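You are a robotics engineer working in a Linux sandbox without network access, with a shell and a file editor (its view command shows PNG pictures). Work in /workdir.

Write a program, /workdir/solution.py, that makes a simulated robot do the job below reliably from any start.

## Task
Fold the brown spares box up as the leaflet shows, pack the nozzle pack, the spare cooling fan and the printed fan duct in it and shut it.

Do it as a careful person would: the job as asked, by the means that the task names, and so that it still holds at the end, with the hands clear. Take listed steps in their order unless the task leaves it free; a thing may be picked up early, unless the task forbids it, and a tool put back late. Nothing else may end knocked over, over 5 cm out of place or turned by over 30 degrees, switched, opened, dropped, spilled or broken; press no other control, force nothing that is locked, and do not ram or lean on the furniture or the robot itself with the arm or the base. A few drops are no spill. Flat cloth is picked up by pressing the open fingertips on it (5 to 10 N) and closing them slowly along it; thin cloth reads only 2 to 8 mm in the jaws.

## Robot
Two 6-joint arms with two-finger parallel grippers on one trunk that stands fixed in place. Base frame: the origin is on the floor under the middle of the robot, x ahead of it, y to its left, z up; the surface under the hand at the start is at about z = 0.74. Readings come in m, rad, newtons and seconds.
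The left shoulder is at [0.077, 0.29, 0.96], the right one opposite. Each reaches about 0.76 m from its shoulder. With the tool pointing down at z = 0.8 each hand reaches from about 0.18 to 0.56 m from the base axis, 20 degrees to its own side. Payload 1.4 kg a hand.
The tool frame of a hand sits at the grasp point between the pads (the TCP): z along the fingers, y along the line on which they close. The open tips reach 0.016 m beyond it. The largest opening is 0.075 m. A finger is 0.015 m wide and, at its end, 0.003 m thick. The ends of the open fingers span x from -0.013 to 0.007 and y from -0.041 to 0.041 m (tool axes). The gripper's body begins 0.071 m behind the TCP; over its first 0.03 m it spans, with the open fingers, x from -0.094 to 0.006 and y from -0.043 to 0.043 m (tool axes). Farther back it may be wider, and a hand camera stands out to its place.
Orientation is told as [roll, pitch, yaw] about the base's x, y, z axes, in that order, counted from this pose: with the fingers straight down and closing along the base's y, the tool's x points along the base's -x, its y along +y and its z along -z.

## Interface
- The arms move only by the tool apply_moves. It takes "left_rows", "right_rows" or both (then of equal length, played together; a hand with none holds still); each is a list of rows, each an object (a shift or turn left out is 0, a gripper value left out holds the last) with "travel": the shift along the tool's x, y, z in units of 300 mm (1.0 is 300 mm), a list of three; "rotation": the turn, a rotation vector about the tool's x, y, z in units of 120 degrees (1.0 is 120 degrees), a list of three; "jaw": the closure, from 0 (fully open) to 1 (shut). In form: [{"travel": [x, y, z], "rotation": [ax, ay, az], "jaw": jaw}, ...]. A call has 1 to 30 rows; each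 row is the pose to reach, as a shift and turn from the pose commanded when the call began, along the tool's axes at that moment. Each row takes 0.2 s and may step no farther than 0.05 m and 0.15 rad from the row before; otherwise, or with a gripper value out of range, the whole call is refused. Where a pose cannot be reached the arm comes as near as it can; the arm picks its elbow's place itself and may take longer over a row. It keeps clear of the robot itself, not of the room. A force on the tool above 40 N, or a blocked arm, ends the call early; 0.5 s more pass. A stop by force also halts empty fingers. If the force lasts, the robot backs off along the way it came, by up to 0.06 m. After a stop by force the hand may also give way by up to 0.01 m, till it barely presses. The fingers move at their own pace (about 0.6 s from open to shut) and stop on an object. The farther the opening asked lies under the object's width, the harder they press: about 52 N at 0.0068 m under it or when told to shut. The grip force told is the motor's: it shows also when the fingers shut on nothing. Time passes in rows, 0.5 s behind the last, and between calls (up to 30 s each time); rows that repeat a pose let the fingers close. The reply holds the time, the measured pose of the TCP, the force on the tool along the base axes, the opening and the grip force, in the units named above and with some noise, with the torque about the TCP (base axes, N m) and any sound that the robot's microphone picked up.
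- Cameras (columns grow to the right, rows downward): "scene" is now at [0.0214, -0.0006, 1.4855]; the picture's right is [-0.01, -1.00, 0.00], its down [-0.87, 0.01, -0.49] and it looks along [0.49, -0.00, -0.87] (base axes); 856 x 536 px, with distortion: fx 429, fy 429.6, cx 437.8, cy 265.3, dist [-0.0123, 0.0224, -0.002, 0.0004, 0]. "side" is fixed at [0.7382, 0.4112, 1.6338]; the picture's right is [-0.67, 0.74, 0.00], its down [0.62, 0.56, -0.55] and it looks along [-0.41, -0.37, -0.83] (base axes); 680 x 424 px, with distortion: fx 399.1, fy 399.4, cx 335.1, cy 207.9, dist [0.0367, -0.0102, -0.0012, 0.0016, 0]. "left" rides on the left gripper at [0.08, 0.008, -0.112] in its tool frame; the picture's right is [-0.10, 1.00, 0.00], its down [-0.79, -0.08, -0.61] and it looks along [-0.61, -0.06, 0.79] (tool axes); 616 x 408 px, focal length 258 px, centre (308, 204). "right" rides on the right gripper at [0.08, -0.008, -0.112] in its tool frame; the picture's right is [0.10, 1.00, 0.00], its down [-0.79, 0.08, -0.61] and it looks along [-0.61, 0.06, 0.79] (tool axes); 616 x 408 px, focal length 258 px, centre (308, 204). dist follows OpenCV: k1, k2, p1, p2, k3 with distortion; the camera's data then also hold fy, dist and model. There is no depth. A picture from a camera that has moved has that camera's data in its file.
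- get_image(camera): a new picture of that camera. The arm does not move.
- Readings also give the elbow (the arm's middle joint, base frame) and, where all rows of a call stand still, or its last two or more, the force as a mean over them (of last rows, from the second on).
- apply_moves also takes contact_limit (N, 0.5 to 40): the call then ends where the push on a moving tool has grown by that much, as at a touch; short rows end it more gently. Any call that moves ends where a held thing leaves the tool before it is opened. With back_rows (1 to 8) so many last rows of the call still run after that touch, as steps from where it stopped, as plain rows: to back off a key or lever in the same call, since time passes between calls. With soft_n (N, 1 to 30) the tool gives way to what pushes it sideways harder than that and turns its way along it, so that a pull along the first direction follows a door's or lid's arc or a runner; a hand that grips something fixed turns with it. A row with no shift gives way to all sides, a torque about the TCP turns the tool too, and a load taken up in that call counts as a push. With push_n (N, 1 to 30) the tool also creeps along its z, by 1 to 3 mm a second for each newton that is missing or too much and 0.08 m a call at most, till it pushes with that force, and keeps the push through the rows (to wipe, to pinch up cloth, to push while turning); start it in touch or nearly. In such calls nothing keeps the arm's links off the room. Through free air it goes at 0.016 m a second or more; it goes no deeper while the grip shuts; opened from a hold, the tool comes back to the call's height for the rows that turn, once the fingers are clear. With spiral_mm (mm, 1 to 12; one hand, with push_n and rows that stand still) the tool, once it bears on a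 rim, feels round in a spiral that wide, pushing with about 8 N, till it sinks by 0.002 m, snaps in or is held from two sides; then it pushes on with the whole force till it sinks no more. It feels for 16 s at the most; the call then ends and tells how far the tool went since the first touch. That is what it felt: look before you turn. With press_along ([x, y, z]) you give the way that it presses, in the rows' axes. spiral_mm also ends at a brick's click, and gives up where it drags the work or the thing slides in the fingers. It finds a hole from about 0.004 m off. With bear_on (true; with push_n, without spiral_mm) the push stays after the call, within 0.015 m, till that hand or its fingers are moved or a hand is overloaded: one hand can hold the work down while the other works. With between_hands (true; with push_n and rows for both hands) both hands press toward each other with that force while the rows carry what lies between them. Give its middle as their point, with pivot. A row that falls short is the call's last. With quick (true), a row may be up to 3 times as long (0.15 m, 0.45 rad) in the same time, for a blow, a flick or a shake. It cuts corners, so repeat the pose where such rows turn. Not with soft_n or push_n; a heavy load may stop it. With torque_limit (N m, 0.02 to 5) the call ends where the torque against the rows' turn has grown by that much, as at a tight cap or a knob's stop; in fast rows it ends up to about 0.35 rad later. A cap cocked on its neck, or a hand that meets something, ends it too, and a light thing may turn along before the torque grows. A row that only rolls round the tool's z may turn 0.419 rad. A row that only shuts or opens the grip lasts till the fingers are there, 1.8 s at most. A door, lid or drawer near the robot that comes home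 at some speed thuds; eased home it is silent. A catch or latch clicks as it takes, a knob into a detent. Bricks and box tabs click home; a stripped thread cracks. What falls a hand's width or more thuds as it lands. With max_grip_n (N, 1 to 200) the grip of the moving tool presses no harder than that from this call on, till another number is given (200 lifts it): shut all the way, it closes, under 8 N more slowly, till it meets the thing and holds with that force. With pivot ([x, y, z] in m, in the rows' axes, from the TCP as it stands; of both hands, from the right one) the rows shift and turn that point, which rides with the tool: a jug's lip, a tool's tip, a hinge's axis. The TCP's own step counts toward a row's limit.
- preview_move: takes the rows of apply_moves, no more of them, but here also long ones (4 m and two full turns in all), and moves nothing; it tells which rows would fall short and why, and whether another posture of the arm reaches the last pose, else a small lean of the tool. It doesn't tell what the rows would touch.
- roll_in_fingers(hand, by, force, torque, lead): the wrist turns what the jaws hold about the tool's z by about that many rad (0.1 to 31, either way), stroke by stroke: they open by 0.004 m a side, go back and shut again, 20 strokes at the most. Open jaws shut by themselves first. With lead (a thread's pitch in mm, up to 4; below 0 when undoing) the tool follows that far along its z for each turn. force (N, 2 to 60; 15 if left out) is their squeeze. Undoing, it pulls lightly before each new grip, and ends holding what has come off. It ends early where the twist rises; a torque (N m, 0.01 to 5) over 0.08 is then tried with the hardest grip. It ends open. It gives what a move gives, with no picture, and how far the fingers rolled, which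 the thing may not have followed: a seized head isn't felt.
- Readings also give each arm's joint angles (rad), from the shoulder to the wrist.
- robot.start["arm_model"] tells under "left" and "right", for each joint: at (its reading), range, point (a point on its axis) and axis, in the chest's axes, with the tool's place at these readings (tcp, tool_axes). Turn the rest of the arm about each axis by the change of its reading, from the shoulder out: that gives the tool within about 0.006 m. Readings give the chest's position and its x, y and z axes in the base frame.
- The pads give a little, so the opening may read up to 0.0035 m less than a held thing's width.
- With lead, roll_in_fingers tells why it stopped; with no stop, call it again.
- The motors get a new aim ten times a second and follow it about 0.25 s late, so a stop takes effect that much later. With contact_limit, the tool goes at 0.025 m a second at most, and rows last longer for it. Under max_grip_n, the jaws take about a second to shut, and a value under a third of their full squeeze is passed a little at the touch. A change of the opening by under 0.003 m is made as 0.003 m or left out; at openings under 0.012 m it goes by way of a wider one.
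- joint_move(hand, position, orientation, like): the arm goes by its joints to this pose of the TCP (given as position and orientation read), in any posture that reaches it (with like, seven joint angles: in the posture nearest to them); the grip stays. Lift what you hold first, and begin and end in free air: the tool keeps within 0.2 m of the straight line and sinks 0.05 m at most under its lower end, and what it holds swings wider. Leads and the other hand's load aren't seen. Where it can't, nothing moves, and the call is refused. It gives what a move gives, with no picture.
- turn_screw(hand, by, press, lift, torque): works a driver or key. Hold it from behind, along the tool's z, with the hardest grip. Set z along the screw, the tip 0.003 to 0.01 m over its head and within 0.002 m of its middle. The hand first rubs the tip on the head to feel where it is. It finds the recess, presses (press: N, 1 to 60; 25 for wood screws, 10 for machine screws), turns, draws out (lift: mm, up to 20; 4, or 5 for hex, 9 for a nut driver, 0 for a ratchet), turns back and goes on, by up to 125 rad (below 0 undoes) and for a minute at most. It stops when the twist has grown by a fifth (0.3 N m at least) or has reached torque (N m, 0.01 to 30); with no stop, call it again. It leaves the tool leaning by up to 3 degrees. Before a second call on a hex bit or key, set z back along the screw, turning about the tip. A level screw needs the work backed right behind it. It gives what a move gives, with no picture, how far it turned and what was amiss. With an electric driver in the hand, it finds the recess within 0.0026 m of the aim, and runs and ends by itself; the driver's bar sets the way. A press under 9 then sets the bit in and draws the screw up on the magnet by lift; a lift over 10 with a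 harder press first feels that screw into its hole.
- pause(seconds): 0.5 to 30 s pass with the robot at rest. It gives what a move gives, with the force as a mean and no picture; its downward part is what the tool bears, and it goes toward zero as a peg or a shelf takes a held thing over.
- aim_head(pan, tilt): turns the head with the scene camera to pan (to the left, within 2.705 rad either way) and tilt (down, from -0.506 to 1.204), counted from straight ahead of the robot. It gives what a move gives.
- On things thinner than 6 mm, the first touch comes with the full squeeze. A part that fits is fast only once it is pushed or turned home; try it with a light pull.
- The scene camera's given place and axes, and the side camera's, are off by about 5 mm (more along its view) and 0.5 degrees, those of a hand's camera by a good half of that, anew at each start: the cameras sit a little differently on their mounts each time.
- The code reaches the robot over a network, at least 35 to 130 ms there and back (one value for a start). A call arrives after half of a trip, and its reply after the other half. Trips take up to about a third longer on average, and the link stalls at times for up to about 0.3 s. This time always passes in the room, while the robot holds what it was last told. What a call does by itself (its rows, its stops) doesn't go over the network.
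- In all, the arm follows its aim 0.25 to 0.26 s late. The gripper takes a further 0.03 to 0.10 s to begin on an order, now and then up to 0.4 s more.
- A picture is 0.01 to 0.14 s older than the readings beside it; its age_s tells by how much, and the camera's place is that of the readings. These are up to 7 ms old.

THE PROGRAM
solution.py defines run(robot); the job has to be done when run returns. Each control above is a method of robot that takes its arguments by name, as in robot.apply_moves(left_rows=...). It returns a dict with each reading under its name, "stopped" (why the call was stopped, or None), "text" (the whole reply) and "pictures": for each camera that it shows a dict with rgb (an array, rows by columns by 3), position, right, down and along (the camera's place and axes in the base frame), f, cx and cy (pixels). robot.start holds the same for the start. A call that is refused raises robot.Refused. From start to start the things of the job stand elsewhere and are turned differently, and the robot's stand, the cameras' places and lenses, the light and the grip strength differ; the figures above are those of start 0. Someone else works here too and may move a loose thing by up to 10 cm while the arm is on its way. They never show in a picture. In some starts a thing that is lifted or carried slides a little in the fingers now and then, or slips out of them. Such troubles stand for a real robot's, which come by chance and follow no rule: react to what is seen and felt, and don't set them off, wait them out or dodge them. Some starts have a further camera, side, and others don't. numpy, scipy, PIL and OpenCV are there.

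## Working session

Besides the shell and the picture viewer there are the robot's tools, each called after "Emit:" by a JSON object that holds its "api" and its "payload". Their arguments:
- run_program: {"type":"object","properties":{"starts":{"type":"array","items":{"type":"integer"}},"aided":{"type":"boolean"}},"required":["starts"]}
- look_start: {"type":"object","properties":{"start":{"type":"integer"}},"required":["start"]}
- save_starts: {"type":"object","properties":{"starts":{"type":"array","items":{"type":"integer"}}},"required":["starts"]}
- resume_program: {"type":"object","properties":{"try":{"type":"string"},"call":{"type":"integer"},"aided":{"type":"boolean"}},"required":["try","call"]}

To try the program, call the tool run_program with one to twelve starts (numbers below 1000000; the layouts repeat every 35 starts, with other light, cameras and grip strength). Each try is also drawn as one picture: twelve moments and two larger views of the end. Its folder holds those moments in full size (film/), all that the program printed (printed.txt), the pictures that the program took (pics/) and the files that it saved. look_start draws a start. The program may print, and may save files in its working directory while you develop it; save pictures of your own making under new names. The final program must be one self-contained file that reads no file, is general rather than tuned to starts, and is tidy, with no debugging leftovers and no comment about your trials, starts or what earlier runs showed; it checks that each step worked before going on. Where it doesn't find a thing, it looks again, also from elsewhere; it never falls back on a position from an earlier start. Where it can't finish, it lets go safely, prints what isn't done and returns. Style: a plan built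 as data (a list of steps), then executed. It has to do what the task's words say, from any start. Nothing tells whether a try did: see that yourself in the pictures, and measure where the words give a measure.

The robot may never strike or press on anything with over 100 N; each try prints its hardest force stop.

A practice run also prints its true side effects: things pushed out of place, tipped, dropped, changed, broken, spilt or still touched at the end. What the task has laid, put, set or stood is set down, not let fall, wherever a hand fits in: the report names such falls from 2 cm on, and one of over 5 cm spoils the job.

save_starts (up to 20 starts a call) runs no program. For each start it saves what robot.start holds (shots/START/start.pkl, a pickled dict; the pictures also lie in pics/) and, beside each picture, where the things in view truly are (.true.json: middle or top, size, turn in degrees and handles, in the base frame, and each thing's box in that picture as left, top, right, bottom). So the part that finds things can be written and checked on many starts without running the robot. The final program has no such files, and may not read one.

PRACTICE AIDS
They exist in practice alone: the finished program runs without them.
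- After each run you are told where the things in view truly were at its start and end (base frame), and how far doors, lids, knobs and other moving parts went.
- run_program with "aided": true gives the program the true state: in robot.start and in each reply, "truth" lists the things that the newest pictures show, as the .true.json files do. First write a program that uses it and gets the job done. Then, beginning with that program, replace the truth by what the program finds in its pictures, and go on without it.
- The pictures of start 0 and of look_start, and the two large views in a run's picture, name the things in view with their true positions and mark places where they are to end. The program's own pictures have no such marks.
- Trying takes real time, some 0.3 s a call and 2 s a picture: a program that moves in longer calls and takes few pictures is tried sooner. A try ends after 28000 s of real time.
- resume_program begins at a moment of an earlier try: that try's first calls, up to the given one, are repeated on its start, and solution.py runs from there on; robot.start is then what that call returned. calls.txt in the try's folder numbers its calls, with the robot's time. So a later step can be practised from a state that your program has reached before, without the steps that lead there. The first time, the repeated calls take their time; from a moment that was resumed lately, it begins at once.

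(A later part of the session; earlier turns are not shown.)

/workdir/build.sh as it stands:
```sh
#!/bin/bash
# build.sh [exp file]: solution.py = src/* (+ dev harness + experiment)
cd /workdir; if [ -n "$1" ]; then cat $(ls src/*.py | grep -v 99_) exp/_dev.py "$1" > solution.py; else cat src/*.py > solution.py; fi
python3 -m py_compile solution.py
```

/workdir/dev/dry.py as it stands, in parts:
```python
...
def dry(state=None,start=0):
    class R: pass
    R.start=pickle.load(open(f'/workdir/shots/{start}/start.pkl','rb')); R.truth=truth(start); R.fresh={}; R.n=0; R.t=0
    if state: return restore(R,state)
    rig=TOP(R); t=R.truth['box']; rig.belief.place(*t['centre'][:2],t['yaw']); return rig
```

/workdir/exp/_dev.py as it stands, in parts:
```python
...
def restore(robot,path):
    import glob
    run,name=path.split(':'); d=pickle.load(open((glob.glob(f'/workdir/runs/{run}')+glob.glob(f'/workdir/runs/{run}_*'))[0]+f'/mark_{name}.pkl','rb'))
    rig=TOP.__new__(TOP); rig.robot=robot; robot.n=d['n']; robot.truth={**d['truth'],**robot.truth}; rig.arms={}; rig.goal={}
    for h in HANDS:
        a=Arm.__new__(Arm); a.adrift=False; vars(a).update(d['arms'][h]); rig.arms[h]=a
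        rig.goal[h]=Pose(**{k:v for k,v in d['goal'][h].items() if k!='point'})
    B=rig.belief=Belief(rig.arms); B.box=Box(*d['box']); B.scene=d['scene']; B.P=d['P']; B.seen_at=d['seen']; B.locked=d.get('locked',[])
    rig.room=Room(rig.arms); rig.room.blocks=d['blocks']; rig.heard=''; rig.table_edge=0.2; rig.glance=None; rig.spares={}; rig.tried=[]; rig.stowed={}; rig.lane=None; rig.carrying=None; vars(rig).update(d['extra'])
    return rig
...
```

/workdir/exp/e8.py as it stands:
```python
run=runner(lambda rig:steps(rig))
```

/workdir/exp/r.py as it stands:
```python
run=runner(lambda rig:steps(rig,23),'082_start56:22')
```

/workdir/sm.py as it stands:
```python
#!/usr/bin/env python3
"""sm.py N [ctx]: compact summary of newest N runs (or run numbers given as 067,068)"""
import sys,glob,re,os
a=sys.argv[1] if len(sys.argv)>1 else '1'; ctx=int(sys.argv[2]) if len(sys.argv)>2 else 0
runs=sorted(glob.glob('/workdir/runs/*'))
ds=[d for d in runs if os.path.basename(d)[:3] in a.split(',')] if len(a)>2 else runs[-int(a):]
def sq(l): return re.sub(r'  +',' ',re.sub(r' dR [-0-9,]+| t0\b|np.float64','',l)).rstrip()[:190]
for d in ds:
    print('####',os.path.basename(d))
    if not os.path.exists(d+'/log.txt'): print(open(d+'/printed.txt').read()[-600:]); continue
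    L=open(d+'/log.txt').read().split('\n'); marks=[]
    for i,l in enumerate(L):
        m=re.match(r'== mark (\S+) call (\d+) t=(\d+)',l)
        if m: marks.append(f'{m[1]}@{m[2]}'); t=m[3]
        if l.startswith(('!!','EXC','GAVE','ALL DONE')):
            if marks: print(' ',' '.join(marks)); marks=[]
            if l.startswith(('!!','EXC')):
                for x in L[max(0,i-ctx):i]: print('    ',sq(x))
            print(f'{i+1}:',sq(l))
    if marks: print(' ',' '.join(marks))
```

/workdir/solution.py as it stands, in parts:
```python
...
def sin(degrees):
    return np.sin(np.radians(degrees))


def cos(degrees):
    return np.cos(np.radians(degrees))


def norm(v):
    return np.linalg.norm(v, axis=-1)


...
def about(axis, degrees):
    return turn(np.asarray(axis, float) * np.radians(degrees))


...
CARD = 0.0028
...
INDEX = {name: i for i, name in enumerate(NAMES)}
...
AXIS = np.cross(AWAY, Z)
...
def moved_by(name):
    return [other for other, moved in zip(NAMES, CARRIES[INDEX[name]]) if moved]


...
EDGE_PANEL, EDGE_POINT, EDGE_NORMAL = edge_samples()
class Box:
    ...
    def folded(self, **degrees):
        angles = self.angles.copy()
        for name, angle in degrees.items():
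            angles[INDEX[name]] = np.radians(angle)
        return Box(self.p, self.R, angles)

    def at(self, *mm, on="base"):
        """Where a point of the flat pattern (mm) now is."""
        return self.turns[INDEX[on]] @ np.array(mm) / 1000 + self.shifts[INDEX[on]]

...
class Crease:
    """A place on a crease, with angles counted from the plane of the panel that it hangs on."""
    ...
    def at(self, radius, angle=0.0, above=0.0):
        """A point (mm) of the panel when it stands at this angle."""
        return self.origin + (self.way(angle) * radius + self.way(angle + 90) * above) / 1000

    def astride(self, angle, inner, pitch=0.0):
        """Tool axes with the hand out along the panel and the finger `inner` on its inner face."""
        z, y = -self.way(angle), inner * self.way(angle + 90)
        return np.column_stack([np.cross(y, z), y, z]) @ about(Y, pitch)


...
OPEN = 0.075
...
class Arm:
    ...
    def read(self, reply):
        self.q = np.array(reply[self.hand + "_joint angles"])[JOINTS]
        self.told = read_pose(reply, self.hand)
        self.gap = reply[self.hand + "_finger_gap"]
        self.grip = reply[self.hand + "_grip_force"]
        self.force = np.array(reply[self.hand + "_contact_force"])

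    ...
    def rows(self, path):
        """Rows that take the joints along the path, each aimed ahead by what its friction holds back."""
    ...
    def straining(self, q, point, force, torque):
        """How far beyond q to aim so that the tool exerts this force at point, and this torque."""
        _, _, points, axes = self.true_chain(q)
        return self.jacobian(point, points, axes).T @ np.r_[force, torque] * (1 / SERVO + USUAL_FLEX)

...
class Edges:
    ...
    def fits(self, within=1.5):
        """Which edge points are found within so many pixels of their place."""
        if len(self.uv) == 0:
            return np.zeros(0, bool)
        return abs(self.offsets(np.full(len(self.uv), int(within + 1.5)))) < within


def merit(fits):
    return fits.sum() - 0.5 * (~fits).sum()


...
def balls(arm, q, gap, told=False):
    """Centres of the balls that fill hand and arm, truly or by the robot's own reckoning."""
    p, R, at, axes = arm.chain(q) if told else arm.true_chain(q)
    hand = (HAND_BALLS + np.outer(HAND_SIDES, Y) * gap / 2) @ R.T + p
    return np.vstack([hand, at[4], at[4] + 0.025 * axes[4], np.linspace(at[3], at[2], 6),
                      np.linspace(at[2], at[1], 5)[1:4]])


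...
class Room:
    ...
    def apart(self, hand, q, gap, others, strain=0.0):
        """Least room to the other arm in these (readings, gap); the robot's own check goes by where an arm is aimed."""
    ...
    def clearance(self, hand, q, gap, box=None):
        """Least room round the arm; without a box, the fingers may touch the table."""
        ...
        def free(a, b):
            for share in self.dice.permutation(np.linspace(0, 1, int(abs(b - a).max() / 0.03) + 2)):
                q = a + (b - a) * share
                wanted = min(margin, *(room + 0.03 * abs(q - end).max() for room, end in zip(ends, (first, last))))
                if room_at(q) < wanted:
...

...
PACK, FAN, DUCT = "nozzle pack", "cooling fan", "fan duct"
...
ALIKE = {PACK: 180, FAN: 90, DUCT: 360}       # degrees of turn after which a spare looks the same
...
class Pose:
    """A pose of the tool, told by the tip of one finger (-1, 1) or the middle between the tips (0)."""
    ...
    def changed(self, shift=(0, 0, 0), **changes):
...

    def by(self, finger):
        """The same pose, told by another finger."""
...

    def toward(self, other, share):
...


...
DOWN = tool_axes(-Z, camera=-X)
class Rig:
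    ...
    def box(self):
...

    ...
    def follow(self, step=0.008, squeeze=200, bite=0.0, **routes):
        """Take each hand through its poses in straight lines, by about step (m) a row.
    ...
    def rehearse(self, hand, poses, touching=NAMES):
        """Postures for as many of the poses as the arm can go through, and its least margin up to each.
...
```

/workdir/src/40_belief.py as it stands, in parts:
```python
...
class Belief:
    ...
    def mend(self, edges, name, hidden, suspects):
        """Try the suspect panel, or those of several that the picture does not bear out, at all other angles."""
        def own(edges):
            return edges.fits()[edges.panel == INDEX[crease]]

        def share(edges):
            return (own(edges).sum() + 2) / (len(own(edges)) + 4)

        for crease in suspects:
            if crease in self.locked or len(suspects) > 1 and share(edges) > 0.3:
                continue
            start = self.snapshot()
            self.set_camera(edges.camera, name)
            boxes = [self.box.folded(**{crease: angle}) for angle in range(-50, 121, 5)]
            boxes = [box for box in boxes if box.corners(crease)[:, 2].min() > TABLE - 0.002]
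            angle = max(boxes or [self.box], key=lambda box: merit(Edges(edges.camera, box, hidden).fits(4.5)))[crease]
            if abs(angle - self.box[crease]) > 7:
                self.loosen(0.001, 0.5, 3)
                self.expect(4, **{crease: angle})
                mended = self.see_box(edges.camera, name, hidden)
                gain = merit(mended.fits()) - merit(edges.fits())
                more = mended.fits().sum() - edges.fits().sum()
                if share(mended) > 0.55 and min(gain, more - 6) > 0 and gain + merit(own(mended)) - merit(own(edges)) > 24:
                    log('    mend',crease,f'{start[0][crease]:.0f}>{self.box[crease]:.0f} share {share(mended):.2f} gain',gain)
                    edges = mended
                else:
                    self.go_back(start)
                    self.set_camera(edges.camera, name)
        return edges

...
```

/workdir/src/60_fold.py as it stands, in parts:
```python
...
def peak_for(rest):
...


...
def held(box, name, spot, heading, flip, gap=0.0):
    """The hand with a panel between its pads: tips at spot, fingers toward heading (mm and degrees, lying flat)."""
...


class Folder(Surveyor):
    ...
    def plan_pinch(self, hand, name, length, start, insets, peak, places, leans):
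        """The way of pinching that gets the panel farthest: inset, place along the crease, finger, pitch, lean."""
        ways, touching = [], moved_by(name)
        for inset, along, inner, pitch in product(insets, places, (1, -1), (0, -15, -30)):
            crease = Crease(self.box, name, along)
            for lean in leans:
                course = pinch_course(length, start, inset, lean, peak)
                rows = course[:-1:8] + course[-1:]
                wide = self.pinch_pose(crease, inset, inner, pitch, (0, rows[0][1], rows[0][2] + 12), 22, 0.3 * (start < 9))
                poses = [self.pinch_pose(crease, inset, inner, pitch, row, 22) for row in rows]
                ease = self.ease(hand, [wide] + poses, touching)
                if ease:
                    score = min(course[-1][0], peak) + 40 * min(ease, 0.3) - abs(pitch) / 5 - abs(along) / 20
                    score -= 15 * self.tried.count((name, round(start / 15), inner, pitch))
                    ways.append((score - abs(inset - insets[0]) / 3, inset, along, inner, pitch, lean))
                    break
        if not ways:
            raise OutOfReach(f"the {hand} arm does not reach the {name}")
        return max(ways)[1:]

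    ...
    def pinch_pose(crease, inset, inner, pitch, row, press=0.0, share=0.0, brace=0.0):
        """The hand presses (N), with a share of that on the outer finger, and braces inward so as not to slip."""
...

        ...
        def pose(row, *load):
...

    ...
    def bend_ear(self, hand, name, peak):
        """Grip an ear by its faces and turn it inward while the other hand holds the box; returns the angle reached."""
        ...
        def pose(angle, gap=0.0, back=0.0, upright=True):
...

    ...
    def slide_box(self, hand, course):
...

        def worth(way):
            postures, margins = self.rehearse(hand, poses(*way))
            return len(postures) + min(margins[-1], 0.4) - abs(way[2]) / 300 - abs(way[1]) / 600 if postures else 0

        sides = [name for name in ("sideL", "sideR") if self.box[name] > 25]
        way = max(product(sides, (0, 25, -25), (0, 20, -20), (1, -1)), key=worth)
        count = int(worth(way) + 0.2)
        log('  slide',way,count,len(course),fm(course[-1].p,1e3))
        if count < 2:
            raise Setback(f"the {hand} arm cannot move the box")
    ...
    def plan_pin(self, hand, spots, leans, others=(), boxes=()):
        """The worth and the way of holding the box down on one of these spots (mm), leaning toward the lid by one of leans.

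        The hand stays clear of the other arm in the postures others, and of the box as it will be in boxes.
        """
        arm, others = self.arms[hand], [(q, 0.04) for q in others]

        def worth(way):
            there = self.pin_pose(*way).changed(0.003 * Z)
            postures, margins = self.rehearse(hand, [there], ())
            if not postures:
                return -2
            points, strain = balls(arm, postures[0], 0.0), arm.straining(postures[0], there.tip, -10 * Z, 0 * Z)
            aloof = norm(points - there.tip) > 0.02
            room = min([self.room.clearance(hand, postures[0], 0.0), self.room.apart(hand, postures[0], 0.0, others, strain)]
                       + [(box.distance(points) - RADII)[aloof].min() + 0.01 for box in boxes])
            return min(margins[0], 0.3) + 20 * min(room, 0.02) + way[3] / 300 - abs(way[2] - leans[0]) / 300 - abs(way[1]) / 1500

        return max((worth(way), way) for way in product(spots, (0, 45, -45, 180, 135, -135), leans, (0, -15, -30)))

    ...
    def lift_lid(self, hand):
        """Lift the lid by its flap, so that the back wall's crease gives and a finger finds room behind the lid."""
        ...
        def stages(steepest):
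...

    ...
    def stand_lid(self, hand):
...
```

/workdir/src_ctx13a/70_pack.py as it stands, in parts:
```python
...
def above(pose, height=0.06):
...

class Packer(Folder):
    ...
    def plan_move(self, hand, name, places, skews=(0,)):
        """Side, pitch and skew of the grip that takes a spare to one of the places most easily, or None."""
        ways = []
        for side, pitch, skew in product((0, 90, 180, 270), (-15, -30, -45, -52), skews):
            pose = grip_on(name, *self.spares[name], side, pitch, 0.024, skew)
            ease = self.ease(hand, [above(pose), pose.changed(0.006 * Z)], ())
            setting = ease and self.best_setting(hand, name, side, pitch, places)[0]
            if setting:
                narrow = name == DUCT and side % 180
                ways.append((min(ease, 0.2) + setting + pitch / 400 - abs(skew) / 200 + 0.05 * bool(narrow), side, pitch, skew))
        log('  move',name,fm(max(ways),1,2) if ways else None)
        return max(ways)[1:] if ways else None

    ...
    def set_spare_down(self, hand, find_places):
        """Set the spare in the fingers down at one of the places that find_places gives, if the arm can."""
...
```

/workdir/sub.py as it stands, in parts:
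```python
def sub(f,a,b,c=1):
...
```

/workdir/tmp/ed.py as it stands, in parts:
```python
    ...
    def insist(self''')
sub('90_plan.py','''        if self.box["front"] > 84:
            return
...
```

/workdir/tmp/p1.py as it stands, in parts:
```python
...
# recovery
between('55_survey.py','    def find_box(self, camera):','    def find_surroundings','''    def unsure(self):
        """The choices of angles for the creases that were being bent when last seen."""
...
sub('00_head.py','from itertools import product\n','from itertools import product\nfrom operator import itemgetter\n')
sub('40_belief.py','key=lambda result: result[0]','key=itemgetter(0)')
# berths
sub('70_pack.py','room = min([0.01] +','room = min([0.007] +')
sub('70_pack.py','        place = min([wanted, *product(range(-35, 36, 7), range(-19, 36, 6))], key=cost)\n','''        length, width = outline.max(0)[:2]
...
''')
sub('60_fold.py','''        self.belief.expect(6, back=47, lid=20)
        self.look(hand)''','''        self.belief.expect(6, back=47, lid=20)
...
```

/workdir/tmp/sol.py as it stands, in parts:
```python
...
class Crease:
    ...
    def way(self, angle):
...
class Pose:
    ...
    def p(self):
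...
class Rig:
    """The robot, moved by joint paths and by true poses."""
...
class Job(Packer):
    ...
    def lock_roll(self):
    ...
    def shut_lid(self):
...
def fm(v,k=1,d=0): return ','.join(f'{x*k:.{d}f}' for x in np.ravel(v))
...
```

```bash
cd /workdir && cat > tmp/c3.py <<'E'
import sys; sys.path.insert(0,'/workdir/dev')
from dry import *
from multiprocessing import Pool
Rig.here=lambda s,h:s.goal[h]
class Done(Exception): pass
def one(run):
    o=run[4:]
    for m,f in ((10,lambda r:r.bend_ear('left','fearL',peak_for(92))),(11,lambda r:r.bend_ear('left','fearR',peak_for(92))),(12,lambda r:r.bend_ear('left','bearR',peak_for(92))),(13,lambda r:r.bend_ear('left','bearL',peak_for(92))),(17,lambda r:r.lock_roll()),(21,lambda r:r.lift_lid('left')),(22,lambda r:r.stand_lid('left')),(27,lambda r:r.shut_lid())):
        def log(*a):
            if a[0]=='  pin': raise Done(fm(np.hstack(a[1])[[0,3,4,5]])+':%.0f'%(a[2]*100))
        sol.log=log
        try: f(dry(f'{run}:{m}'))
        except (Done,Setback,FileNotFoundError) as e: o+=' | '+str(e)[:20].ljust(18)
    return o
with Pool(8) as p: print('\n'.join(p.map(one,[os.path.basename(d) for d in sorted(glob.glob('runs/085_*')+glob.glob('runs/082_start5[25]'))])))
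E
export OMP_NUM_THREADS=1; python3 tmp/c3.py; cat > tmp/p.py <<'E'
from sub import *
sub('60_fold.py','(0, 45, -45, 180, 135, -135), leans, (0, -15, -30))','range(-135, 181, 45), leans, (0, -15, -30, 15))')
sub('60_fold.py','+ way[3] / 300 - abs(way[2] - leans[0])','- abs(way[3]) / 300 - abs(way[2] - leans[0])')
E
PYTHONPATH=. python3 tmp/p.py; ./build.sh exp/e8.py; python3 tmp/c3.py
```

```text
start52 | 55,45,-45,0:37     | -72,135,-35,0:24   | -55,45,-35,0:67    | 55,135,-35,0:61    | 0,0,15,0:70        | -30,0,-20,0:67     | 0,0,-45,0:48       | 0,0,-45,0:36      
start55 | 55,45,-35,0:49     | -72,135,-35,0:1    | -55,0,-20,0:65     | 55,135,-35,0:61    | 0,0,15,0:70        | -30,0,-20,0:66     | 0,0,-45,0:48       | 0,0,-45,0:36      
start56 | 55,45,-35,0:19     | -72,135,-35,0:20   | -72,45,-35,0:65    | 55,45,-35,0:67     | 0,0,15,0:70        | -30,0,-20,0:66     | 0,0,-45,0:48       | 0,0,-45,0:33      
start63 | 55,45,-45,0:43     | -72,135,-35,0:22   | -55,45,-35,0:67    | 55,45,-35,0:67     | 0,0,15,0:70        | -30,0,-20,-15:60   | 0,0,-45,0:48       | 0,0,-45,0:33      
start64 | 55,45,-35,-15:42   | -72,135,-35,0:38   | -55,0,-35,0:69     | 55,0,-35,0:66      | 0,0,15,0:70        | -30,0,-20,0:67     | 0,0,-45,0:48       | 0,0,-45,0:36      
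start65 | 55,45,-45,0:40     | -72,135,-35,0:21   | -55,45,-35,0:67    | 55,45,-35,0:64     | 0,0,15,0:70        | -30,0,-20,0:67     | 0,0,-45,0:48       | 0,0,-45,0:36      
start66 | 55,45,-45,0:41     | -72,135,-35,0:17   | -55,45,-35,0:65    | 55,45,-35,0:63     | 0,0,15,0:70        | 0,0,-20,-15:64     | 0,0,-45,0:48       | 0,0,-45,0:35      
start67 | 55,45,-45,0:45     | -72,135,-35,0:35   | -55,0,-35,0:67     | 55,135,-35,0:59    | 0,0,15,0:70        | [Errno 2] No such fi | [Errno 2] No such fi | [Errno 2] No such fi
start68 | 55,45,-45,0:41     | -72,135,-35,0:24   | -55,45,-35,0:66    | 55,45,-35,0:67     | 0,0,15,0:70        | -30,0,-20,0:66     | 0,0,-45,0:48       | 0,0,-45,0:33      
start52 | 55,45,-45,0:37     | -72,135,-35,15:56  | -55,45,-35,0:67    | 55,135,-35,0:61    | 0,0,15,0:70        | -30,0,-20,0:67     | 0,0,-45,0:48       | 0,0,-45,0:36      
start55 | 72,90,-35,0:63     | -72,135,-45,15:42  | -55,0,-20,0:65     | 55,135,-35,0:61    | 0,0,15,0:70        | -30,0,-20,0:66     | 0,0,-45,0:48       | 0,0,-45,0:36      
start56 | 72,90,-45,0:30     | -72,135,-45,15:45  | -72,45,-35,0:65    | 55,45,-35,0:67     | 0,0,15,0:70        | -30,0,-20,0:66     | 0,0,-45,0:48       | 0,0,-45,0:33      
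start63 | 55,45,-45,0:43     | -72,135,-45,15:52  | -55,45,-35,0:67    | 55,45,-35,0:67     | 0,0,15,0:70        | -30,0,-20,-15:60   | 0,0,-45,0:48       | 0,0,-45,0:33      
start64 | 55,45,-35,-15:42   | -72,135,-35,15:56  | -55,0,-35,0:69     | 55,0,-35,0:66      | 0,0,15,0:70        | -30,0,-20,0:67     | 0,0,-45,0:48       | 0,0,-45,0:36      
start65 | 55,45,-45,0:40     | -72,135,-45,15:53  | -55,45,-35,0:67    | 55,45,-35,0:64     | 0,0,15,0:70        | -30,0,-20,0:67     | 0,0,-45,0:48       | 0,0,-45,0:36      
start66 | 55,45,-45,0:41     | -72,135,-35,15:56  | -55,45,-35,0:65    | 72,90,-35,0:64     | 0,0,15,0:70        | 0,0,-20,-15:64     | 0,0,-45,0:48       | 0,0,-45,0:35      
start67 | 55,45,-45,0:45     | -72,135,-35,15:53  | -55,0,-35,0:67     | 55,135,-35,0:59    | 0,0,15,0:70        | [Errno 2] No such fi | [Errno 2] No such fi | [Errno 2] No such fi
start68 | 55,45,-45,0:41     | -72,135,-35,15:56  | -55,45,-35,0:66    | 55,45,-35,0:67     | 0,0,15,0:70        | -30,0,-20,0:66     | 0,0,-45,0:48       | 0,0,-45,0:33      
```

```bash
cd /workdir && echo "run=runner(lambda rig:(setattr(rig.room,'spacing',.012),steps(rig,18,18)),'085_start67:17')" > exp/r.py; ./build.sh exp/r.py
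```

```text
(no output)
```

Emit:
{"api": "resume_program", "payload": {"try": "085_start67", "call": 354, "aided": true}}

```text
start 67: the program ran to its end; ended at 1173 s after 58 calls; force stops 0; side effects: none; picture: runs/086_start67/film.png
truly, at the start (base frame, m): brown spares box middle [0.419, 0.044, 0.741], turned -4.0 degrees; nozzle pack middle [0.453, -0.388, 0.758], turned -169.0 degrees; brown spares box inside top [0.419, 0.046, 0.743], turned -4.0 degrees; spare cooling fan middle [0.422, -0.221, 0.759], turned -169.0 degrees; printed fan duct middle [0.438, -0.305, 0.759], turned -169.0 degrees; brown spares box left side middle [0.309, 0.053, 0.741], turned to -0.0 degrees (shut 90.0, open 0.0); brown spares box left back ear middle [0.316, 0.146, 0.741], turned to 0.0 degrees (shut 90.0, open 0.0); brown spares box left front ear middle [0.301, -0.042, 0.741], turned to -0.0 degrees (shut 90.0, open 0.0); spares order board middle [0.437, -0.3, 0.744], turned -169.0 degrees; brown spares box inner wall middle [0.408, -0.105, 0.741], turned to 0.0 degrees (shut 90.0, open 0.0); brown spares box back wall middle [0.427, 0.138, 0.741], turned to -0.0 degrees (shut 90.0, open 0.0); brown spares box left lid wing middle [0.334, 0.237, 0.741], turned to 0.0 degrees (shut 90.0, open 0.0); brown spares box front wall middle [0.412, -0.049, 0.741], turned to -0.0 degrees (shut 90.0, open 0.0); brown spares box wall top middle [0.41, -0.077, 0.741], turned to -0.0 degrees (shut 90.0, open 0.0); brown spares box lid middle [0.434, 0.226, 0.741], turned to -0.0 degrees (shut 90.0, open 0.0); brown spares box right side middle [0.53, 0.035, 0.741], turned to -0.0 degrees (shut 90.0, open 0.0)
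truly, at the end (base frame, m): brown spares box middle [0.413, 0.144, 0.742], turned 0.0 degrees; nozzle pack middle [0.453, -0.388, 0.758], turned -169.0 degrees; brown spares box inside top [0.413, 0.146, 0.743], turned 0.0 degrees; spare cooling fan middle [0.422, -0.221, 0.759], turned -169.0 degrees; printed fan duct middle [0.438, -0.305, 0.759], turned -169.0 degrees; brown spares box left back ear middle [0.353, 0.209, 0.766], turned to 91.6 degrees (shut 90.0, open 0.0); brown spares box left side middle [0.326, 0.143, 0.766], turned to 89.3 degrees (shut 90.0, open 0.0); brown spares box right back ear middle [0.471, 0.209, 0.766], turned to 91.5 degrees (shut 90.0, open 0.0); brown spares box wall top middle [0.413, 0.078, 0.791], turned to 89.0 degrees (shut 90.0, open 0.0); brown spares box back wall middle [0.412, 0.238, 0.742], turned to -0.1 degrees (shut 90.0, open 0.0); brown spares box left front ear middle [0.355, 0.078, 0.766], turned to 89.6 degrees (shut 90.0, open 0.0); brown spares box left lid wing middle [0.311, 0.329, 0.742], turned to 0.1 degrees (shut 90.0, open 0.0); brown spares box inner wall middle [0.413, 0.082, 0.766], turned to 90.2 degrees (shut 90.0, open 0.0); brown spares box lid middle [0.411, 0.326, 0.742], turned to 0.0 degrees (shut 90.0, open 0.0); brown spares box front wall middle [0.413, 0.075, 0.766], turned to 89.4 degrees (shut 90.0, open 0.0); brown spares box right side middle [0.499, 0.145, 0.766], turned to 89.3 degrees (shut 90.0, open 0.0)
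truly, parts that move: brown spares box left side turns from 90 (shut) to 0 (open) degrees: -0 at the start, -0 to 148.2 on the way, 89.3 at the end; brown spares box left back ear turns from 90 (shut) to 0 (open) degrees: 0 at the start, -27.8 to 154.4 on the way, 91.6 at the end; brown spares box left front ear turns from 90 (shut) to 0 (open) degrees: -0 at the start, -27.8 to 154.5 on the way, 89.6 at the end; brown spares box inner wall turns from 90 (shut) to 0 (open) degrees: 0 at the start, 0 to 154.9 on the way, 90.2 at the end; brown spares box back wall turns from 90 (shut) to 0 (open) degrees: -0 at the start, -1 to 0.9 on the way, -0.1 at the end; brown spares box left lid wing turns from 90 (shut) to 0 (open) degrees: 0 at the start, 0 to 0.1 on the way, 0.1 at the end; brown spares box front wall turns from 90 (shut) to 0 (open) degrees: -0 at the start, -0.1 to 90.8 on the way, 89.4 at the end; brown spares box wall top turns from 90 (shut) to 0 (open) degrees: -0 at the start, -0.2 to 90.3 on the way, 89 at the end
```

```bash
cd /workdir && python3 tmp/r1.py 086; ./sm.py 086
```

```text
086/67 (70,70,22)  22N[-64,48 g15 t70] 26N[-64,47 g12 t69] 26N[-64,48 g10] S 28N[-63,46 g8 t72] CLICK 28N[-63,45 g9 t80] 30N[-62,42 g16 t83] 33N[-62,38 g16 t90]
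#### 086_start67
  18@412
29: ALL DONE
```

```bash
cd /workdir; cat final.py; ./final.py; awk 'length>120{print FILENAME":"FNR": "$0}' solution.py | cut -d: -f2-; cat src/00_head.py | sed -n 1,40p
```

```text
#!/usr/bin/env python3
"""final.py [out]: src/* without the dev calls -> solution.py"""
import glob,re,sys,ast
text=''.join(open(f).read() for f in sorted(glob.glob('/workdir/src/*.py')))
lines=[l for l in text.split('\n') if not re.match(r'\s*(log|trace|seen_log|setback_log)\(',l)]
text=re.sub(r'\n{4,}','\n\n\n','\n'.join(lines)).rstrip()+'\n'
ast.parse(text); open(sys.argv[1] if len(sys.argv)>1 else '/workdir/solution.py','w').write(text)
print(len(text.split('\n')),'lines; longest',max(map(len,text.split('\n'))),'; over 120:',sum(len(l)>120 for l in text.split('\n')))
2324 lines; longest 139 ; over 120: 29
765:                 if share(mended) > 0.55 and min(gain, more - 6) > 0 and gain + merit(own(mended)) - merit(own(edges)) > 24:
1414:         poses = [Pose(middle + height * Z - back * toward, about(Z, np.degrees(np.arcsin(toward[1]))) @ about(Y, pitch) @ DOWN)
1415:                  for back in (0.06, 0.12, 0.18, 0.24) for height, pitch in ((0.25, 0), (0.22, 0), (0.19, 0), (0.2, -15))]
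1516:                 wide = self.pinch_pose(crease, inset, inner, pitch, (0, rows[0][1], rows[0][2] + 12), 22, 0.3 * (start < 9))
1549:             corners = np.vstack([box.corners(n) for n in moved_by(name) if abs(AXIS[INDEX[n]] @ AXIS[INDEX[name]]) > 0.5])
1575:             self.follow(**{hand: [self.goal[hand].by(inner).changed(0.004 * crease.up, gap=OPEN), away.changed(0.01 * Z, gap=OPEN)]})
1615:                     score = angles[len(postures) - 1] + 20 * min(margins[-1], 0.3) - (first - start) / 4 - abs(pitch) / 5
1616:                     ways.append((score + 30 * room + 1000 * min(room, 0), -len(ways), grip, angles[:len(postures)], postures))
1662:         rim = (np.einsum("nij,nj->ni", box.turns[EDGE_PANEL], EDGE_POINT) + box.shifts[EDGE_PANEL] - middle)[::4] @ box.R
1714:         """The worth and the way of holding the box down on one of these spots (mm), leaning toward the lid by one of leans.
1727:             room = min([self.room.clearance(hand, postures[0], 0.0), self.room.apart(hand, postures[0], 0.0, others, strain)]
1729:             return min(margins[0], 0.3) + 20 * min(room, 0.02) - abs(way[3]) / 300 - abs(way[2] - leans[0]) / 300 - abs(way[1]) / 1500
1766:                 R, tip = crease.astride(90 - tilt, finger, pitch), crease.at(55.6, w, -1.4) - over * crease.way(max(w, 90 - tilt))
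1768:             for t, i, reach, tilt, gap, inward, down in ((0, 112, 29, 28, 0.035, 2, 2), (0, 128, 33, (28 + lean) / 2, 0.034, 1, 5),
1809:             room = min(self.room.clearance(hand, postures[0], 0.0), self.room.apart(hand, postures[0], 0.0, [(other.q, other.gap)]))
1851:         self.follow(0.003, **{hand: [there, there.changed(0.012 * Z), back, back.changed(self.box.R @ (0, 0.07, 0.04))]})
1872:         steepest, *grip = way = max(product((125, 115), [(0, 272), (-30, 272)], (-90, -75, -60, -105), (1, -1)), key=worth)
1873:         postures = self.rehearse(hand, [held(box, "flap", *grip, CARD) for box in stages(steepest)], moved_by("back"))[0]
1906:                 reach = min(reach, (40 + 49 * cos(b)) / max(sin(b + l - 90), 0.1))    # the rear finger stays behind the box
1913:         way = max(product((1, -1), (0, -15, -30)), key=lambda w: min(self.ease(hand, poses(*w), moved_by("back")), 0.3) + w[1] / 300)
1941:         """Push the flap's edge in over the front wall with the side of the fingers, and let the other hand shut the lid."""
1952:             return block.changed(tip=self.box.folded(back=89, lid=lid).at(0, 162, -1.4, on="lid"), force=self.box.R @ (0, -forward, -down))
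1991:         self.follow(0.003, **{pusher: [free, free.changed(0.004 * Z, gap=OPEN), free.changed(self.box.R @ (0, 0.05, 0.04), gap=OPEN)]})
2027:         place = min([wanted, *product(np.linspace(length - 55, 55 - length, 9), np.linspace(width - 45, 35, 11))], key=cost)
2061:                 ways.append((min(ease, 0.2) + setting + pitch / 400 - abs(skew) / 200 + 0.05 * bool(narrow), side, pitch, skew))
2085:             found, turned = self.spares[name][0], (self.spares[name][1] - yaw + ALIKE[name] / 2) % ALIKE[name] - ALIKE[name] / 2
2093:         self.follow(0.005, **{hand: [above(wide), above(wide, 0.03), wide.changed(0.004 * Z), wide.changed(-0.001 * Z)]})
2142:             if not any(self.set_spare_down(hand, places) for places in (partial(self.berths, name), partial(self.halts, hand))):
2160:         sides = sorted(("sideL", "sideR"), key=lambda name: norm(Crease(self.box, name).origin - handy) - self.box[name])
"""Fold the spares box as its leaflet shows, pack the three spares in it and shut it."""
import re
from contextlib import suppress
from functools import partial
from itertools import product
from operator import itemgetter

import cv2
import numpy as np
from scipy.spatial.transform import Rotation

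HANDS = ("left", "right")
OTHER = {"left": "right", "right": "left"}
TABLE = 0.74
X, Y, Z = np.eye(3)


class Setback(Exception):
    """A step did not work out; the message says what is amiss."""


class OutOfReach(Setback):
    """An arm cannot get at the box where it lies."""


class Slipped(Setback):
    """What the fingers held has left them."""


# ---------------------------------------------------------------- geometry

def sin(degrees):
    return np.sin(np.radians(degrees))


def cos(degrees):
    return np.cos(np.radians(degrees))


def norm(v):
```

```bash
cd /workdir && cat > tmp/p.py <<'E'
from sub import *
sub('40_belief.py','''                more = mended.fits().sum() - edges.fits().sum()
                if share(mended) > 0.55 and min(gain, more - 6) > 0 and gain + merit(own(mended)) - merit(own(edges)) > 24:
''','''                own_gain = merit(own(mended)) - merit(own(edges))
                more = mended.fits().sum() - edges.fits().sum()
                if share(mended) > 0.55 and more > 6 and gain > max(0, 24 - own_gain):
''')
sub('55_survey.py','''        poses = [Pose(middle + height * Z - back * toward, about(Z, np.degrees(np.arcsin(toward[1]))) @ about(Y, pitch) @ DOWN)
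                 for back in (0.06, 0.12, 0.18, 0.24) for height, pitch in ((0.25, 0), (0.22, 0), (0.19, 0), (0.2, -15))]
''','''        facing = about(Z, np.degrees(np.arcsin(toward[1])))
        poses = [Pose(middle + height * Z - back * toward, facing @ about(Y, pitch) @ DOWN)
                 for back in (0.06, 0.12, 0.18, 0.24)
                 for height, pitch in ((0.25, 0), (0.22, 0), (0.19, 0), (0.2, -15))]
''')
F='60_fold.py'
sub(F,'''                wide = self.pinch_pose(crease, inset, inner, pitch, (0, rows[0][1], rows[0][2] + 12), 22, 0.3 * (start < 9))
                poses = [self.pinch_pose(crease, inset, inner, pitch, row, 22) for row in rows]
                ease = self.ease(hand, [wide] + poses, touching)
''','''                wide = pose((0, rows[0][1], rows[0][2] + 12), 22, 0.3 * (start < 9))
                ease = self.ease(hand, [wide] + [pose(row, 22) for row in rows], touching)
''')
sub(F,'''            crease = Crease(self.box, name, along)
            for lean in leans:''','''            pose = partial(self.pinch_pose, Crease(self.box, name, along), inset, inner, pitch)
            for lean in leans:''')
sub(F,'''            corners = np.vstack([box.corners(n) for n in moved_by(name) if abs(AXIS[INDEX[n]] @ AXIS[INDEX[name]]) > 0.5])
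''','''            alike = [panel for panel in moved_by(name) if abs(AXIS[INDEX[panel]] @ AXIS[INDEX[name]]) > 0.5]
            corners = np.vstack([box.corners(panel) for panel in alike])
''')
sub(F,'''            self.follow(**{hand: [self.goal[hand].by(inner).changed(0.004 * crease.up, gap=OPEN), away.changed(0.01 * Z, gap=OPEN)]})
''','''            eased = self.goal[hand].by(inner).changed(0.004 * crease.up, gap=OPEN)
            self.follow(**{hand: [eased, away.changed(0.01 * Z, gap=OPEN)]})
''')
sub(F,'''                    score = angles[len(postures) - 1] + 20 * min(margins[-1], 0.3) - (first - start) / 4 - abs(pitch) / 5
                    ways.append((score + 30 * room + 1000 * min(room, 0), -len(ways), grip, angles[:len(postures)], postures))
''','''                    angles = angles[:len(postures)]
                    score = angles[-1] + 20 * min(margins[-1], 0.3) - (first - start) / 4 - abs(pitch) / 5
                    ways.append((score + 30 * room + 1000 * min(room, 0), -len(ways), grip, angles, postures))
''')
sub(F,'''        rim = (np.einsum("nij,nj->ni", box.turns[EDGE_PANEL], EDGE_POINT) + box.shifts[EDGE_PANEL] - middle)[::4] @ box.R
''','''        rim = np.einsum("nij,nj->ni", box.turns[EDGE_PANEL], EDGE_POINT) + box.shifts[EDGE_PANEL]
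        rim = (rim[::4] - middle) @ box.R
''')
sub(F,'''        """The worth and the way of holding the box down on one of these spots (mm), leaning toward the lid by one of leans.

        The hand stays clear of the other arm in the postures others, and of the box as it will be in boxes.
''','''        """The worth and the way of holding the box down on one of these spots (mm).

        The hand leans toward the lid by one of leans. It stays clear of the other arm in the postures others,
        and of the box as it will be in boxes.
''')
sub(F,'''            points, strain = balls(arm, postures[0], 0.0), arm.straining(postures[0], there.tip, -10 * Z, 0 * Z)
''','''            q, (_, yaw, lean, pitch) = postures[0], way
            points, strain = balls(arm, q, 0.0), arm.straining(q, there.tip, -10 * Z, np.zeros(3))
''')
sub(F,'''[self.room.clearance(hand, postures[0], 0.0), self.room.apart(hand, postures[0], 0.0, others, strain)]''','''[self.room.clearance(hand, q, 0.0), self.room.apart(hand, q, 0.0, others, strain)]''')
sub(F,'''            return min(margins[0], 0.3) + 20 * min(room, 0.02) - abs(way[3]) / 300 - abs(way[2] - leans[0]) / 300 - abs(way[1]) / 1500
''','''            awkward = abs(pitch) + abs(lean - leans[0]) + abs(yaw) / 5
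            return min(margins[0], 0.3) + 20 * min(room, 0.02) - awkward / 300
''')
sub(F,'''                R, tip = crease.astride(90 - tilt, finger, pitch), crease.at(55.6, w, -1.4) - over * crease.way(max(w, 90 - tilt))
                out.append(Pose(tip, R, 0.034, -finger))
            for t, i, reach, tilt, gap, inward, down in ((0, 112, 29, 28, 0.035, 2, 2), (0, 128, 33, (28 + lean) / 2, 0.034, 1, 5),
                                                         (20, 132, 36, lean, 0.023, 0, 7)):
                tip = self.box.folded(front=89, top=t, inner=i)''','''                tip = crease.at(55.6, w, -1.4) - over * crease.way(max(w, 90 - tilt))
                out.append(Pose(tip, crease.astride(90 - tilt, finger, pitch), 0.034, -finger))
            for top, inner, reach, tilt, gap, inward, down in ((0, 112, 29, 28, 0.035, 2, 2),
                                                               (0, 128, 33, (28 + lean) / 2, 0.034, 1, 5),
                                                               (20, 132, 36, lean, 0.023, 0, 7)):
                tip = self.box.folded(front=89, top=top, inner=inner)''')
sub(F,'''            room = min(self.room.clearance(hand, postures[0], 0.0), self.room.apart(hand, postures[0], 0.0, [(other.q, other.gap)]))
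            return min(margins[0], 0.3) + 10 * min(room, 0.03)
''','''            apart = self.room.apart(hand, postures[0], 0.0, [(other.q, other.gap)])
            return min(margins[0], 0.3) + 10 * min(self.room.clearance(hand, postures[0], 0.0), apart, 0.03)
''')
sub(F,'''        self.follow(0.003, **{hand: [there, there.changed(0.012 * Z), back, back.changed(self.box.R @ (0, 0.07, 0.04))]})
''','''        away = back.changed(self.box.R @ (0, 0.07, 0.04))
        self.follow(0.003, **{hand: [there, there.changed(0.012 * Z), back, away]})
''')
sub(F,'''        def worth(way):
            steepest, *grip = way
            poses = [held(box, "flap", *grip, CARD) for box in stages(steepest)]
            return min(self.ease(hand, poses, moved_by("back")), 0.25) + steepest / 300 - abs(grip[1] + 90) / 500

        steepest, *grip = way = max(product((125, 115), [(0, 272), (-30, 272)], (-90, -75, -60, -105), (1, -1)), key=worth)
        log('  back',way,worth(way))
        postures = self.rehearse(hand, [held(box, "flap", *grip, CARD) for box in stages(steepest)], moved_by("back"))[0]
''','''        def poses(steepest, *grip):
            return [held(box, "flap", *grip, CARD) for box in stages(steepest)]

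        def worth(way):
            return min(self.ease(hand, poses(*way), moved_by("back")), 0.25) + way[0] / 300 - abs(way[2] + 90) / 500

        steepest, *grip = max(product((125, 115), [(0, 272), (-30, 272)], (-90, -75, -60, -105), (1, -1)), key=worth)
        log('  back',steepest,grip)
        postures = self.rehearse(hand, poses(steepest, *grip), moved_by("back"))[0]
''')
sub(F,'''                reach = min(reach, (40 + 49 * cos(b)) / max(sin(b + l - 90), 0.1))    # the rear finger stays behind the box
''','''                reach = min(reach, (40 + 49 * cos(b)) / max(sin(b + l - 90), 0.1))    # rear finger behind the box
''')
sub(F,'''        way = max(product((1, -1), (0, -15, -30)), key=lambda w: min(self.ease(hand, poses(*w), moved_by("back")), 0.3) + w[1] / 300)
''','''        way = max(product((1, -1), (0, -15, -30)),
                  key=lambda w: min(self.ease(hand, poses(*w), moved_by("back")), 0.3) + w[1] / 300)
''')
sub(F,'''"""Push the flap's edge in over the front wall with the side of the fingers, and let the other hand shut the lid."""''','''"""Push the flap's edge in over the front wall with the side of the fingers; the other hand shuts the lid."""''')
sub(F,'''            return block.changed(tip=self.box.folded(back=89, lid=lid).at(0, 162, -1.4, on="lid"), force=self.box.R @ (0, -forward, -down))
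''','''            tip = self.box.folded(back=89, lid=lid).at(0, 162, -1.4, on="lid")
            return block.changed(tip=tip, force=self.box.R @ (0, -forward, -down))
''')
sub(F,'''        self.follow(0.003, **{pusher: [free, free.changed(0.004 * Z, gap=OPEN), free.changed(self.box.R @ (0, 0.05, 0.04), gap=OPEN)]})
''','''        away = free.changed(self.box.R @ (0, 0.05, 0.04), gap=OPEN)
        self.follow(0.003, **{pusher: [free, free.changed(0.004 * Z, gap=OPEN), away]})
''')
P='70_pack.py'
sub(P,'''        place = min([wanted, *product(np.linspace(length - 55, 55 - length, 9), np.linspace(width - 45, 35, 11))], key=cost)
''','''        grid = product(np.linspace(length - 55, 55 - length, 9), np.linspace(width - 45, 35, 11))
        place = min([wanted, *grid], key=cost)
''')
sub(P,'''                narrow = name == DUCT and side % 180
                ways.append((min(ease, 0.2) + setting + pitch / 400 - abs(skew) / 200 + 0.05 * bool(narrow), side, pitch, skew))
''','''                narrow = name == DUCT and side % 180 > 0
                score = min(ease, 0.2) + setting + pitch / 400 - abs(skew) / 200 + 0.05 * narrow
                ways.append((score, side, pitch, skew))
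''')
sub(P,'''            found, turned = self.spares[name][0], (self.spares[name][1] - yaw + ALIKE[name] / 2) % ALIKE[name] - ALIKE[name] / 2
''','''            found, turned = self.spares[name]
            turned = (turned - yaw + ALIKE[name] / 2) % ALIKE[name] - ALIKE[name] / 2
''')
sub(P,'''        self.follow(0.005, **{hand: [above(wide), above(wide, 0.03), wide.changed(0.004 * Z), wide.changed(-0.001 * Z)]})
''','''        self.follow(0.005, **{hand: [above(wide), above(wide, 0.03)] + [wide.changed(z * Z) for z in (0.004, -0.001)]})
''')
sub(P,'''            if not any(self.set_spare_down(hand, places) for places in (partial(self.berths, name), partial(self.halts, hand))):
''','''            if not (self.set_spare_down(hand, partial(self.berths, name))
                    or self.set_spare_down(hand, partial(self.halts, hand))):
''')
sub('90_plan.py','''        sides = sorted(("sideL", "sideR"), key=lambda name: norm(Crease(self.box, name).origin - handy) - self.box[name])
        for name in sides:
''','''        for name in sorted(("sideL", "sideR"), key=lambda s: norm(Crease(self.box, s).origin - handy) - self.box[s]):
''')
E
PYTHONPATH=. python3 tmp/p.py; ./final.py; cat > tmp/unused.py <<'E'
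import ast,re,collections
t=open('/workdir/solution.py').read(); tree=ast.parse(t)
loads=collections.Counter(n.id for n in ast.walk(tree) if isinstance(n,ast.Name) and isinstance(n.ctx,ast.Load))+collections.Counter(n.attr for n in ast.walk(tree) if isinstance(n,ast.Attribute) and isinstance(n.ctx,ast.Load))
for n in ast.walk(tree):
    if isinstance(n,(ast.FunctionDef,ast.ClassDef)) and not loads[n.name] and not n.name.startswith('__'): print('def',n.name,n.lineno)
    if isinstance(n,ast.Attribute) and isinstance(n.ctx,ast.Store) and not loads[n.attr]: print('attr',n.attr,n.lineno)
    if isinstance(n,ast.FunctionDef):
        l={x.id for x in ast.walk(n) if isinstance(x,ast.Name) and isinstance(x.ctx,ast.Load)}
        for x in ast.walk(n):
            if isinstance(x,ast.Name) and isinstance(x.ctx,ast.Store) and x.id not in l and x.id!='_': print('local',n.name,x.id,x.lineno)
            if isinstance(x,ast.arg) and x.arg not in l and x.arg not in('_','self'): print('arg',n.name,x.arg,x.lineno)
for n in tree.body:
    if isinstance(n,ast.Assign):
        for x in ast.walk(n.targets[0]):
            if isinstance(x,ast.Name) and not loads[x.id]: print('const',x.id,x.lineno)
import builtins
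stores={n.id for n in ast.walk(tree) if isinstance(n,ast.Name) and isinstance(n.ctx,ast.Store)}|{n.name for n in ast.walk(tree) if isinstance(n,(ast.FunctionDef,ast.ClassDef,ast.ExceptHandler))}|{n.arg for n in ast.walk(tree) if isinstance(n,ast.arg)}|{(a.asname or a.name) for n in ast.walk(tree) if isinstance(n,(ast.Import,ast.ImportFrom)) for a in n.names}
print('undefined',{n.id for n in ast.walk(tree) if isinstance(n,ast.Name)}-stores-set(dir(builtins)))
E
python3 tmp/unused.py; grep -n "#" solution.py | grep -v "# ------" | cut -c1-150
```

```text
2342 lines; longest 120 ; over 120: 0
def run 2334
undefined set()
85:# Box frame: origin in the middle of the bottom, x along its length, y toward the lid, z up.
103:# name: panel it hangs on, middle of its crease, direction away from the crease, outline (mm, lying flat)
253:JOINTS = [0, 1, 3, 4, 5, 6]                       # of the seven told, the third is fixed
254:SERVO = np.array([80, 80, 80, 10, 10, 10.0])      # N m per rad
255:REACH = 0.016                                     # fingertips beyond the TCP
258:# What is estimated of an arm, with its spread at the outset.
260:    "zero": np.radians([1.5, 1.5, 1.5, 2, 2, 2]),                 # joint zeros
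261:    "foot": np.array([0.007, 0.007, 0.005, 0.01, 0.01, 0.01]),    # place of the arm's foot
262:    "mount": np.array([0.003, 0.003, 0.003, 0.006, 0.006, 0.006]),  # hand camera
263:    "flex": np.array([1e-6, 0.0007, 0.0015, 0.004, 0.006, 1e-6]),   # rad per N m between motor and link
264:    "play": np.array([0.002, 0.0015, 0.0015, 0.003, 0.004, 0.004]),  # the rest, valid near one posture
267:FRICTION = np.array([0.0032, 0.0062, 0.0055, 0.004, 0.0038, 0.0038])    # rad by which a joint trails
295:        self.adrift = False          # a stop leaves the commanded pose known only roughly
407:CELL = 8              # pixels to a cell of the grid that tells where the robot shows
580:        self.locked = []      # creases that can no longer move
845:        self.laden = None      # the hand that holds a spare
846:        self.spacing = 0.012   # room that the robot wants between its arms
928:ALIKE = {PACK: 180, FAN: 90, DUCT: 360}       # degrees of turn after which a spare looks the same
1301:GLANCES = ((0.1, 1.0), (0.5, 1.0), (-0.4, 1.0), (0.1, 0.75))      # pan and tilt of the head
1319:        self.stowed = {}          # place (mm) and yaw in the box of each spare that is packed
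1320:        self.carrying = None      # name of the spare in the right hand, with the side and pitch of the grip
1460:SETTING = 10          # seconds for which a crease is held bent
1508:        self.lane = None      # how far inside the table's edge the box has to lie at least, and its best x and y
1509:        self.tried = []       # pinches made; one that has to be made again is made in another way if it can be
1911:        lever = np.interp(lid, (30, 45), (1, 0.4))      # a lid bent too far would catch its wings on the ears
1918:                reach = min(reach, (40 + 49 * cos(b)) / max(sin(b + l - 90), 0.1))    # rear finger behind the box
2009:# Place on the box's floor (mm), and the yaws in the box that suit each spare.
2011:HOLD = 12             # newtons with which a spare is gripped
```

```bash
cd /workdir && cp -r src src_ctx13b && ./final.py final_ctx13.py && sed -i "s/rig.room.blocks=d\['blocks'\];/rig.room.blocks=d['blocks'];/" exp/_dev.py && ./build.sh exp/e8.py
```

```text
2342 lines; longest 120 ; over 120: 0
```

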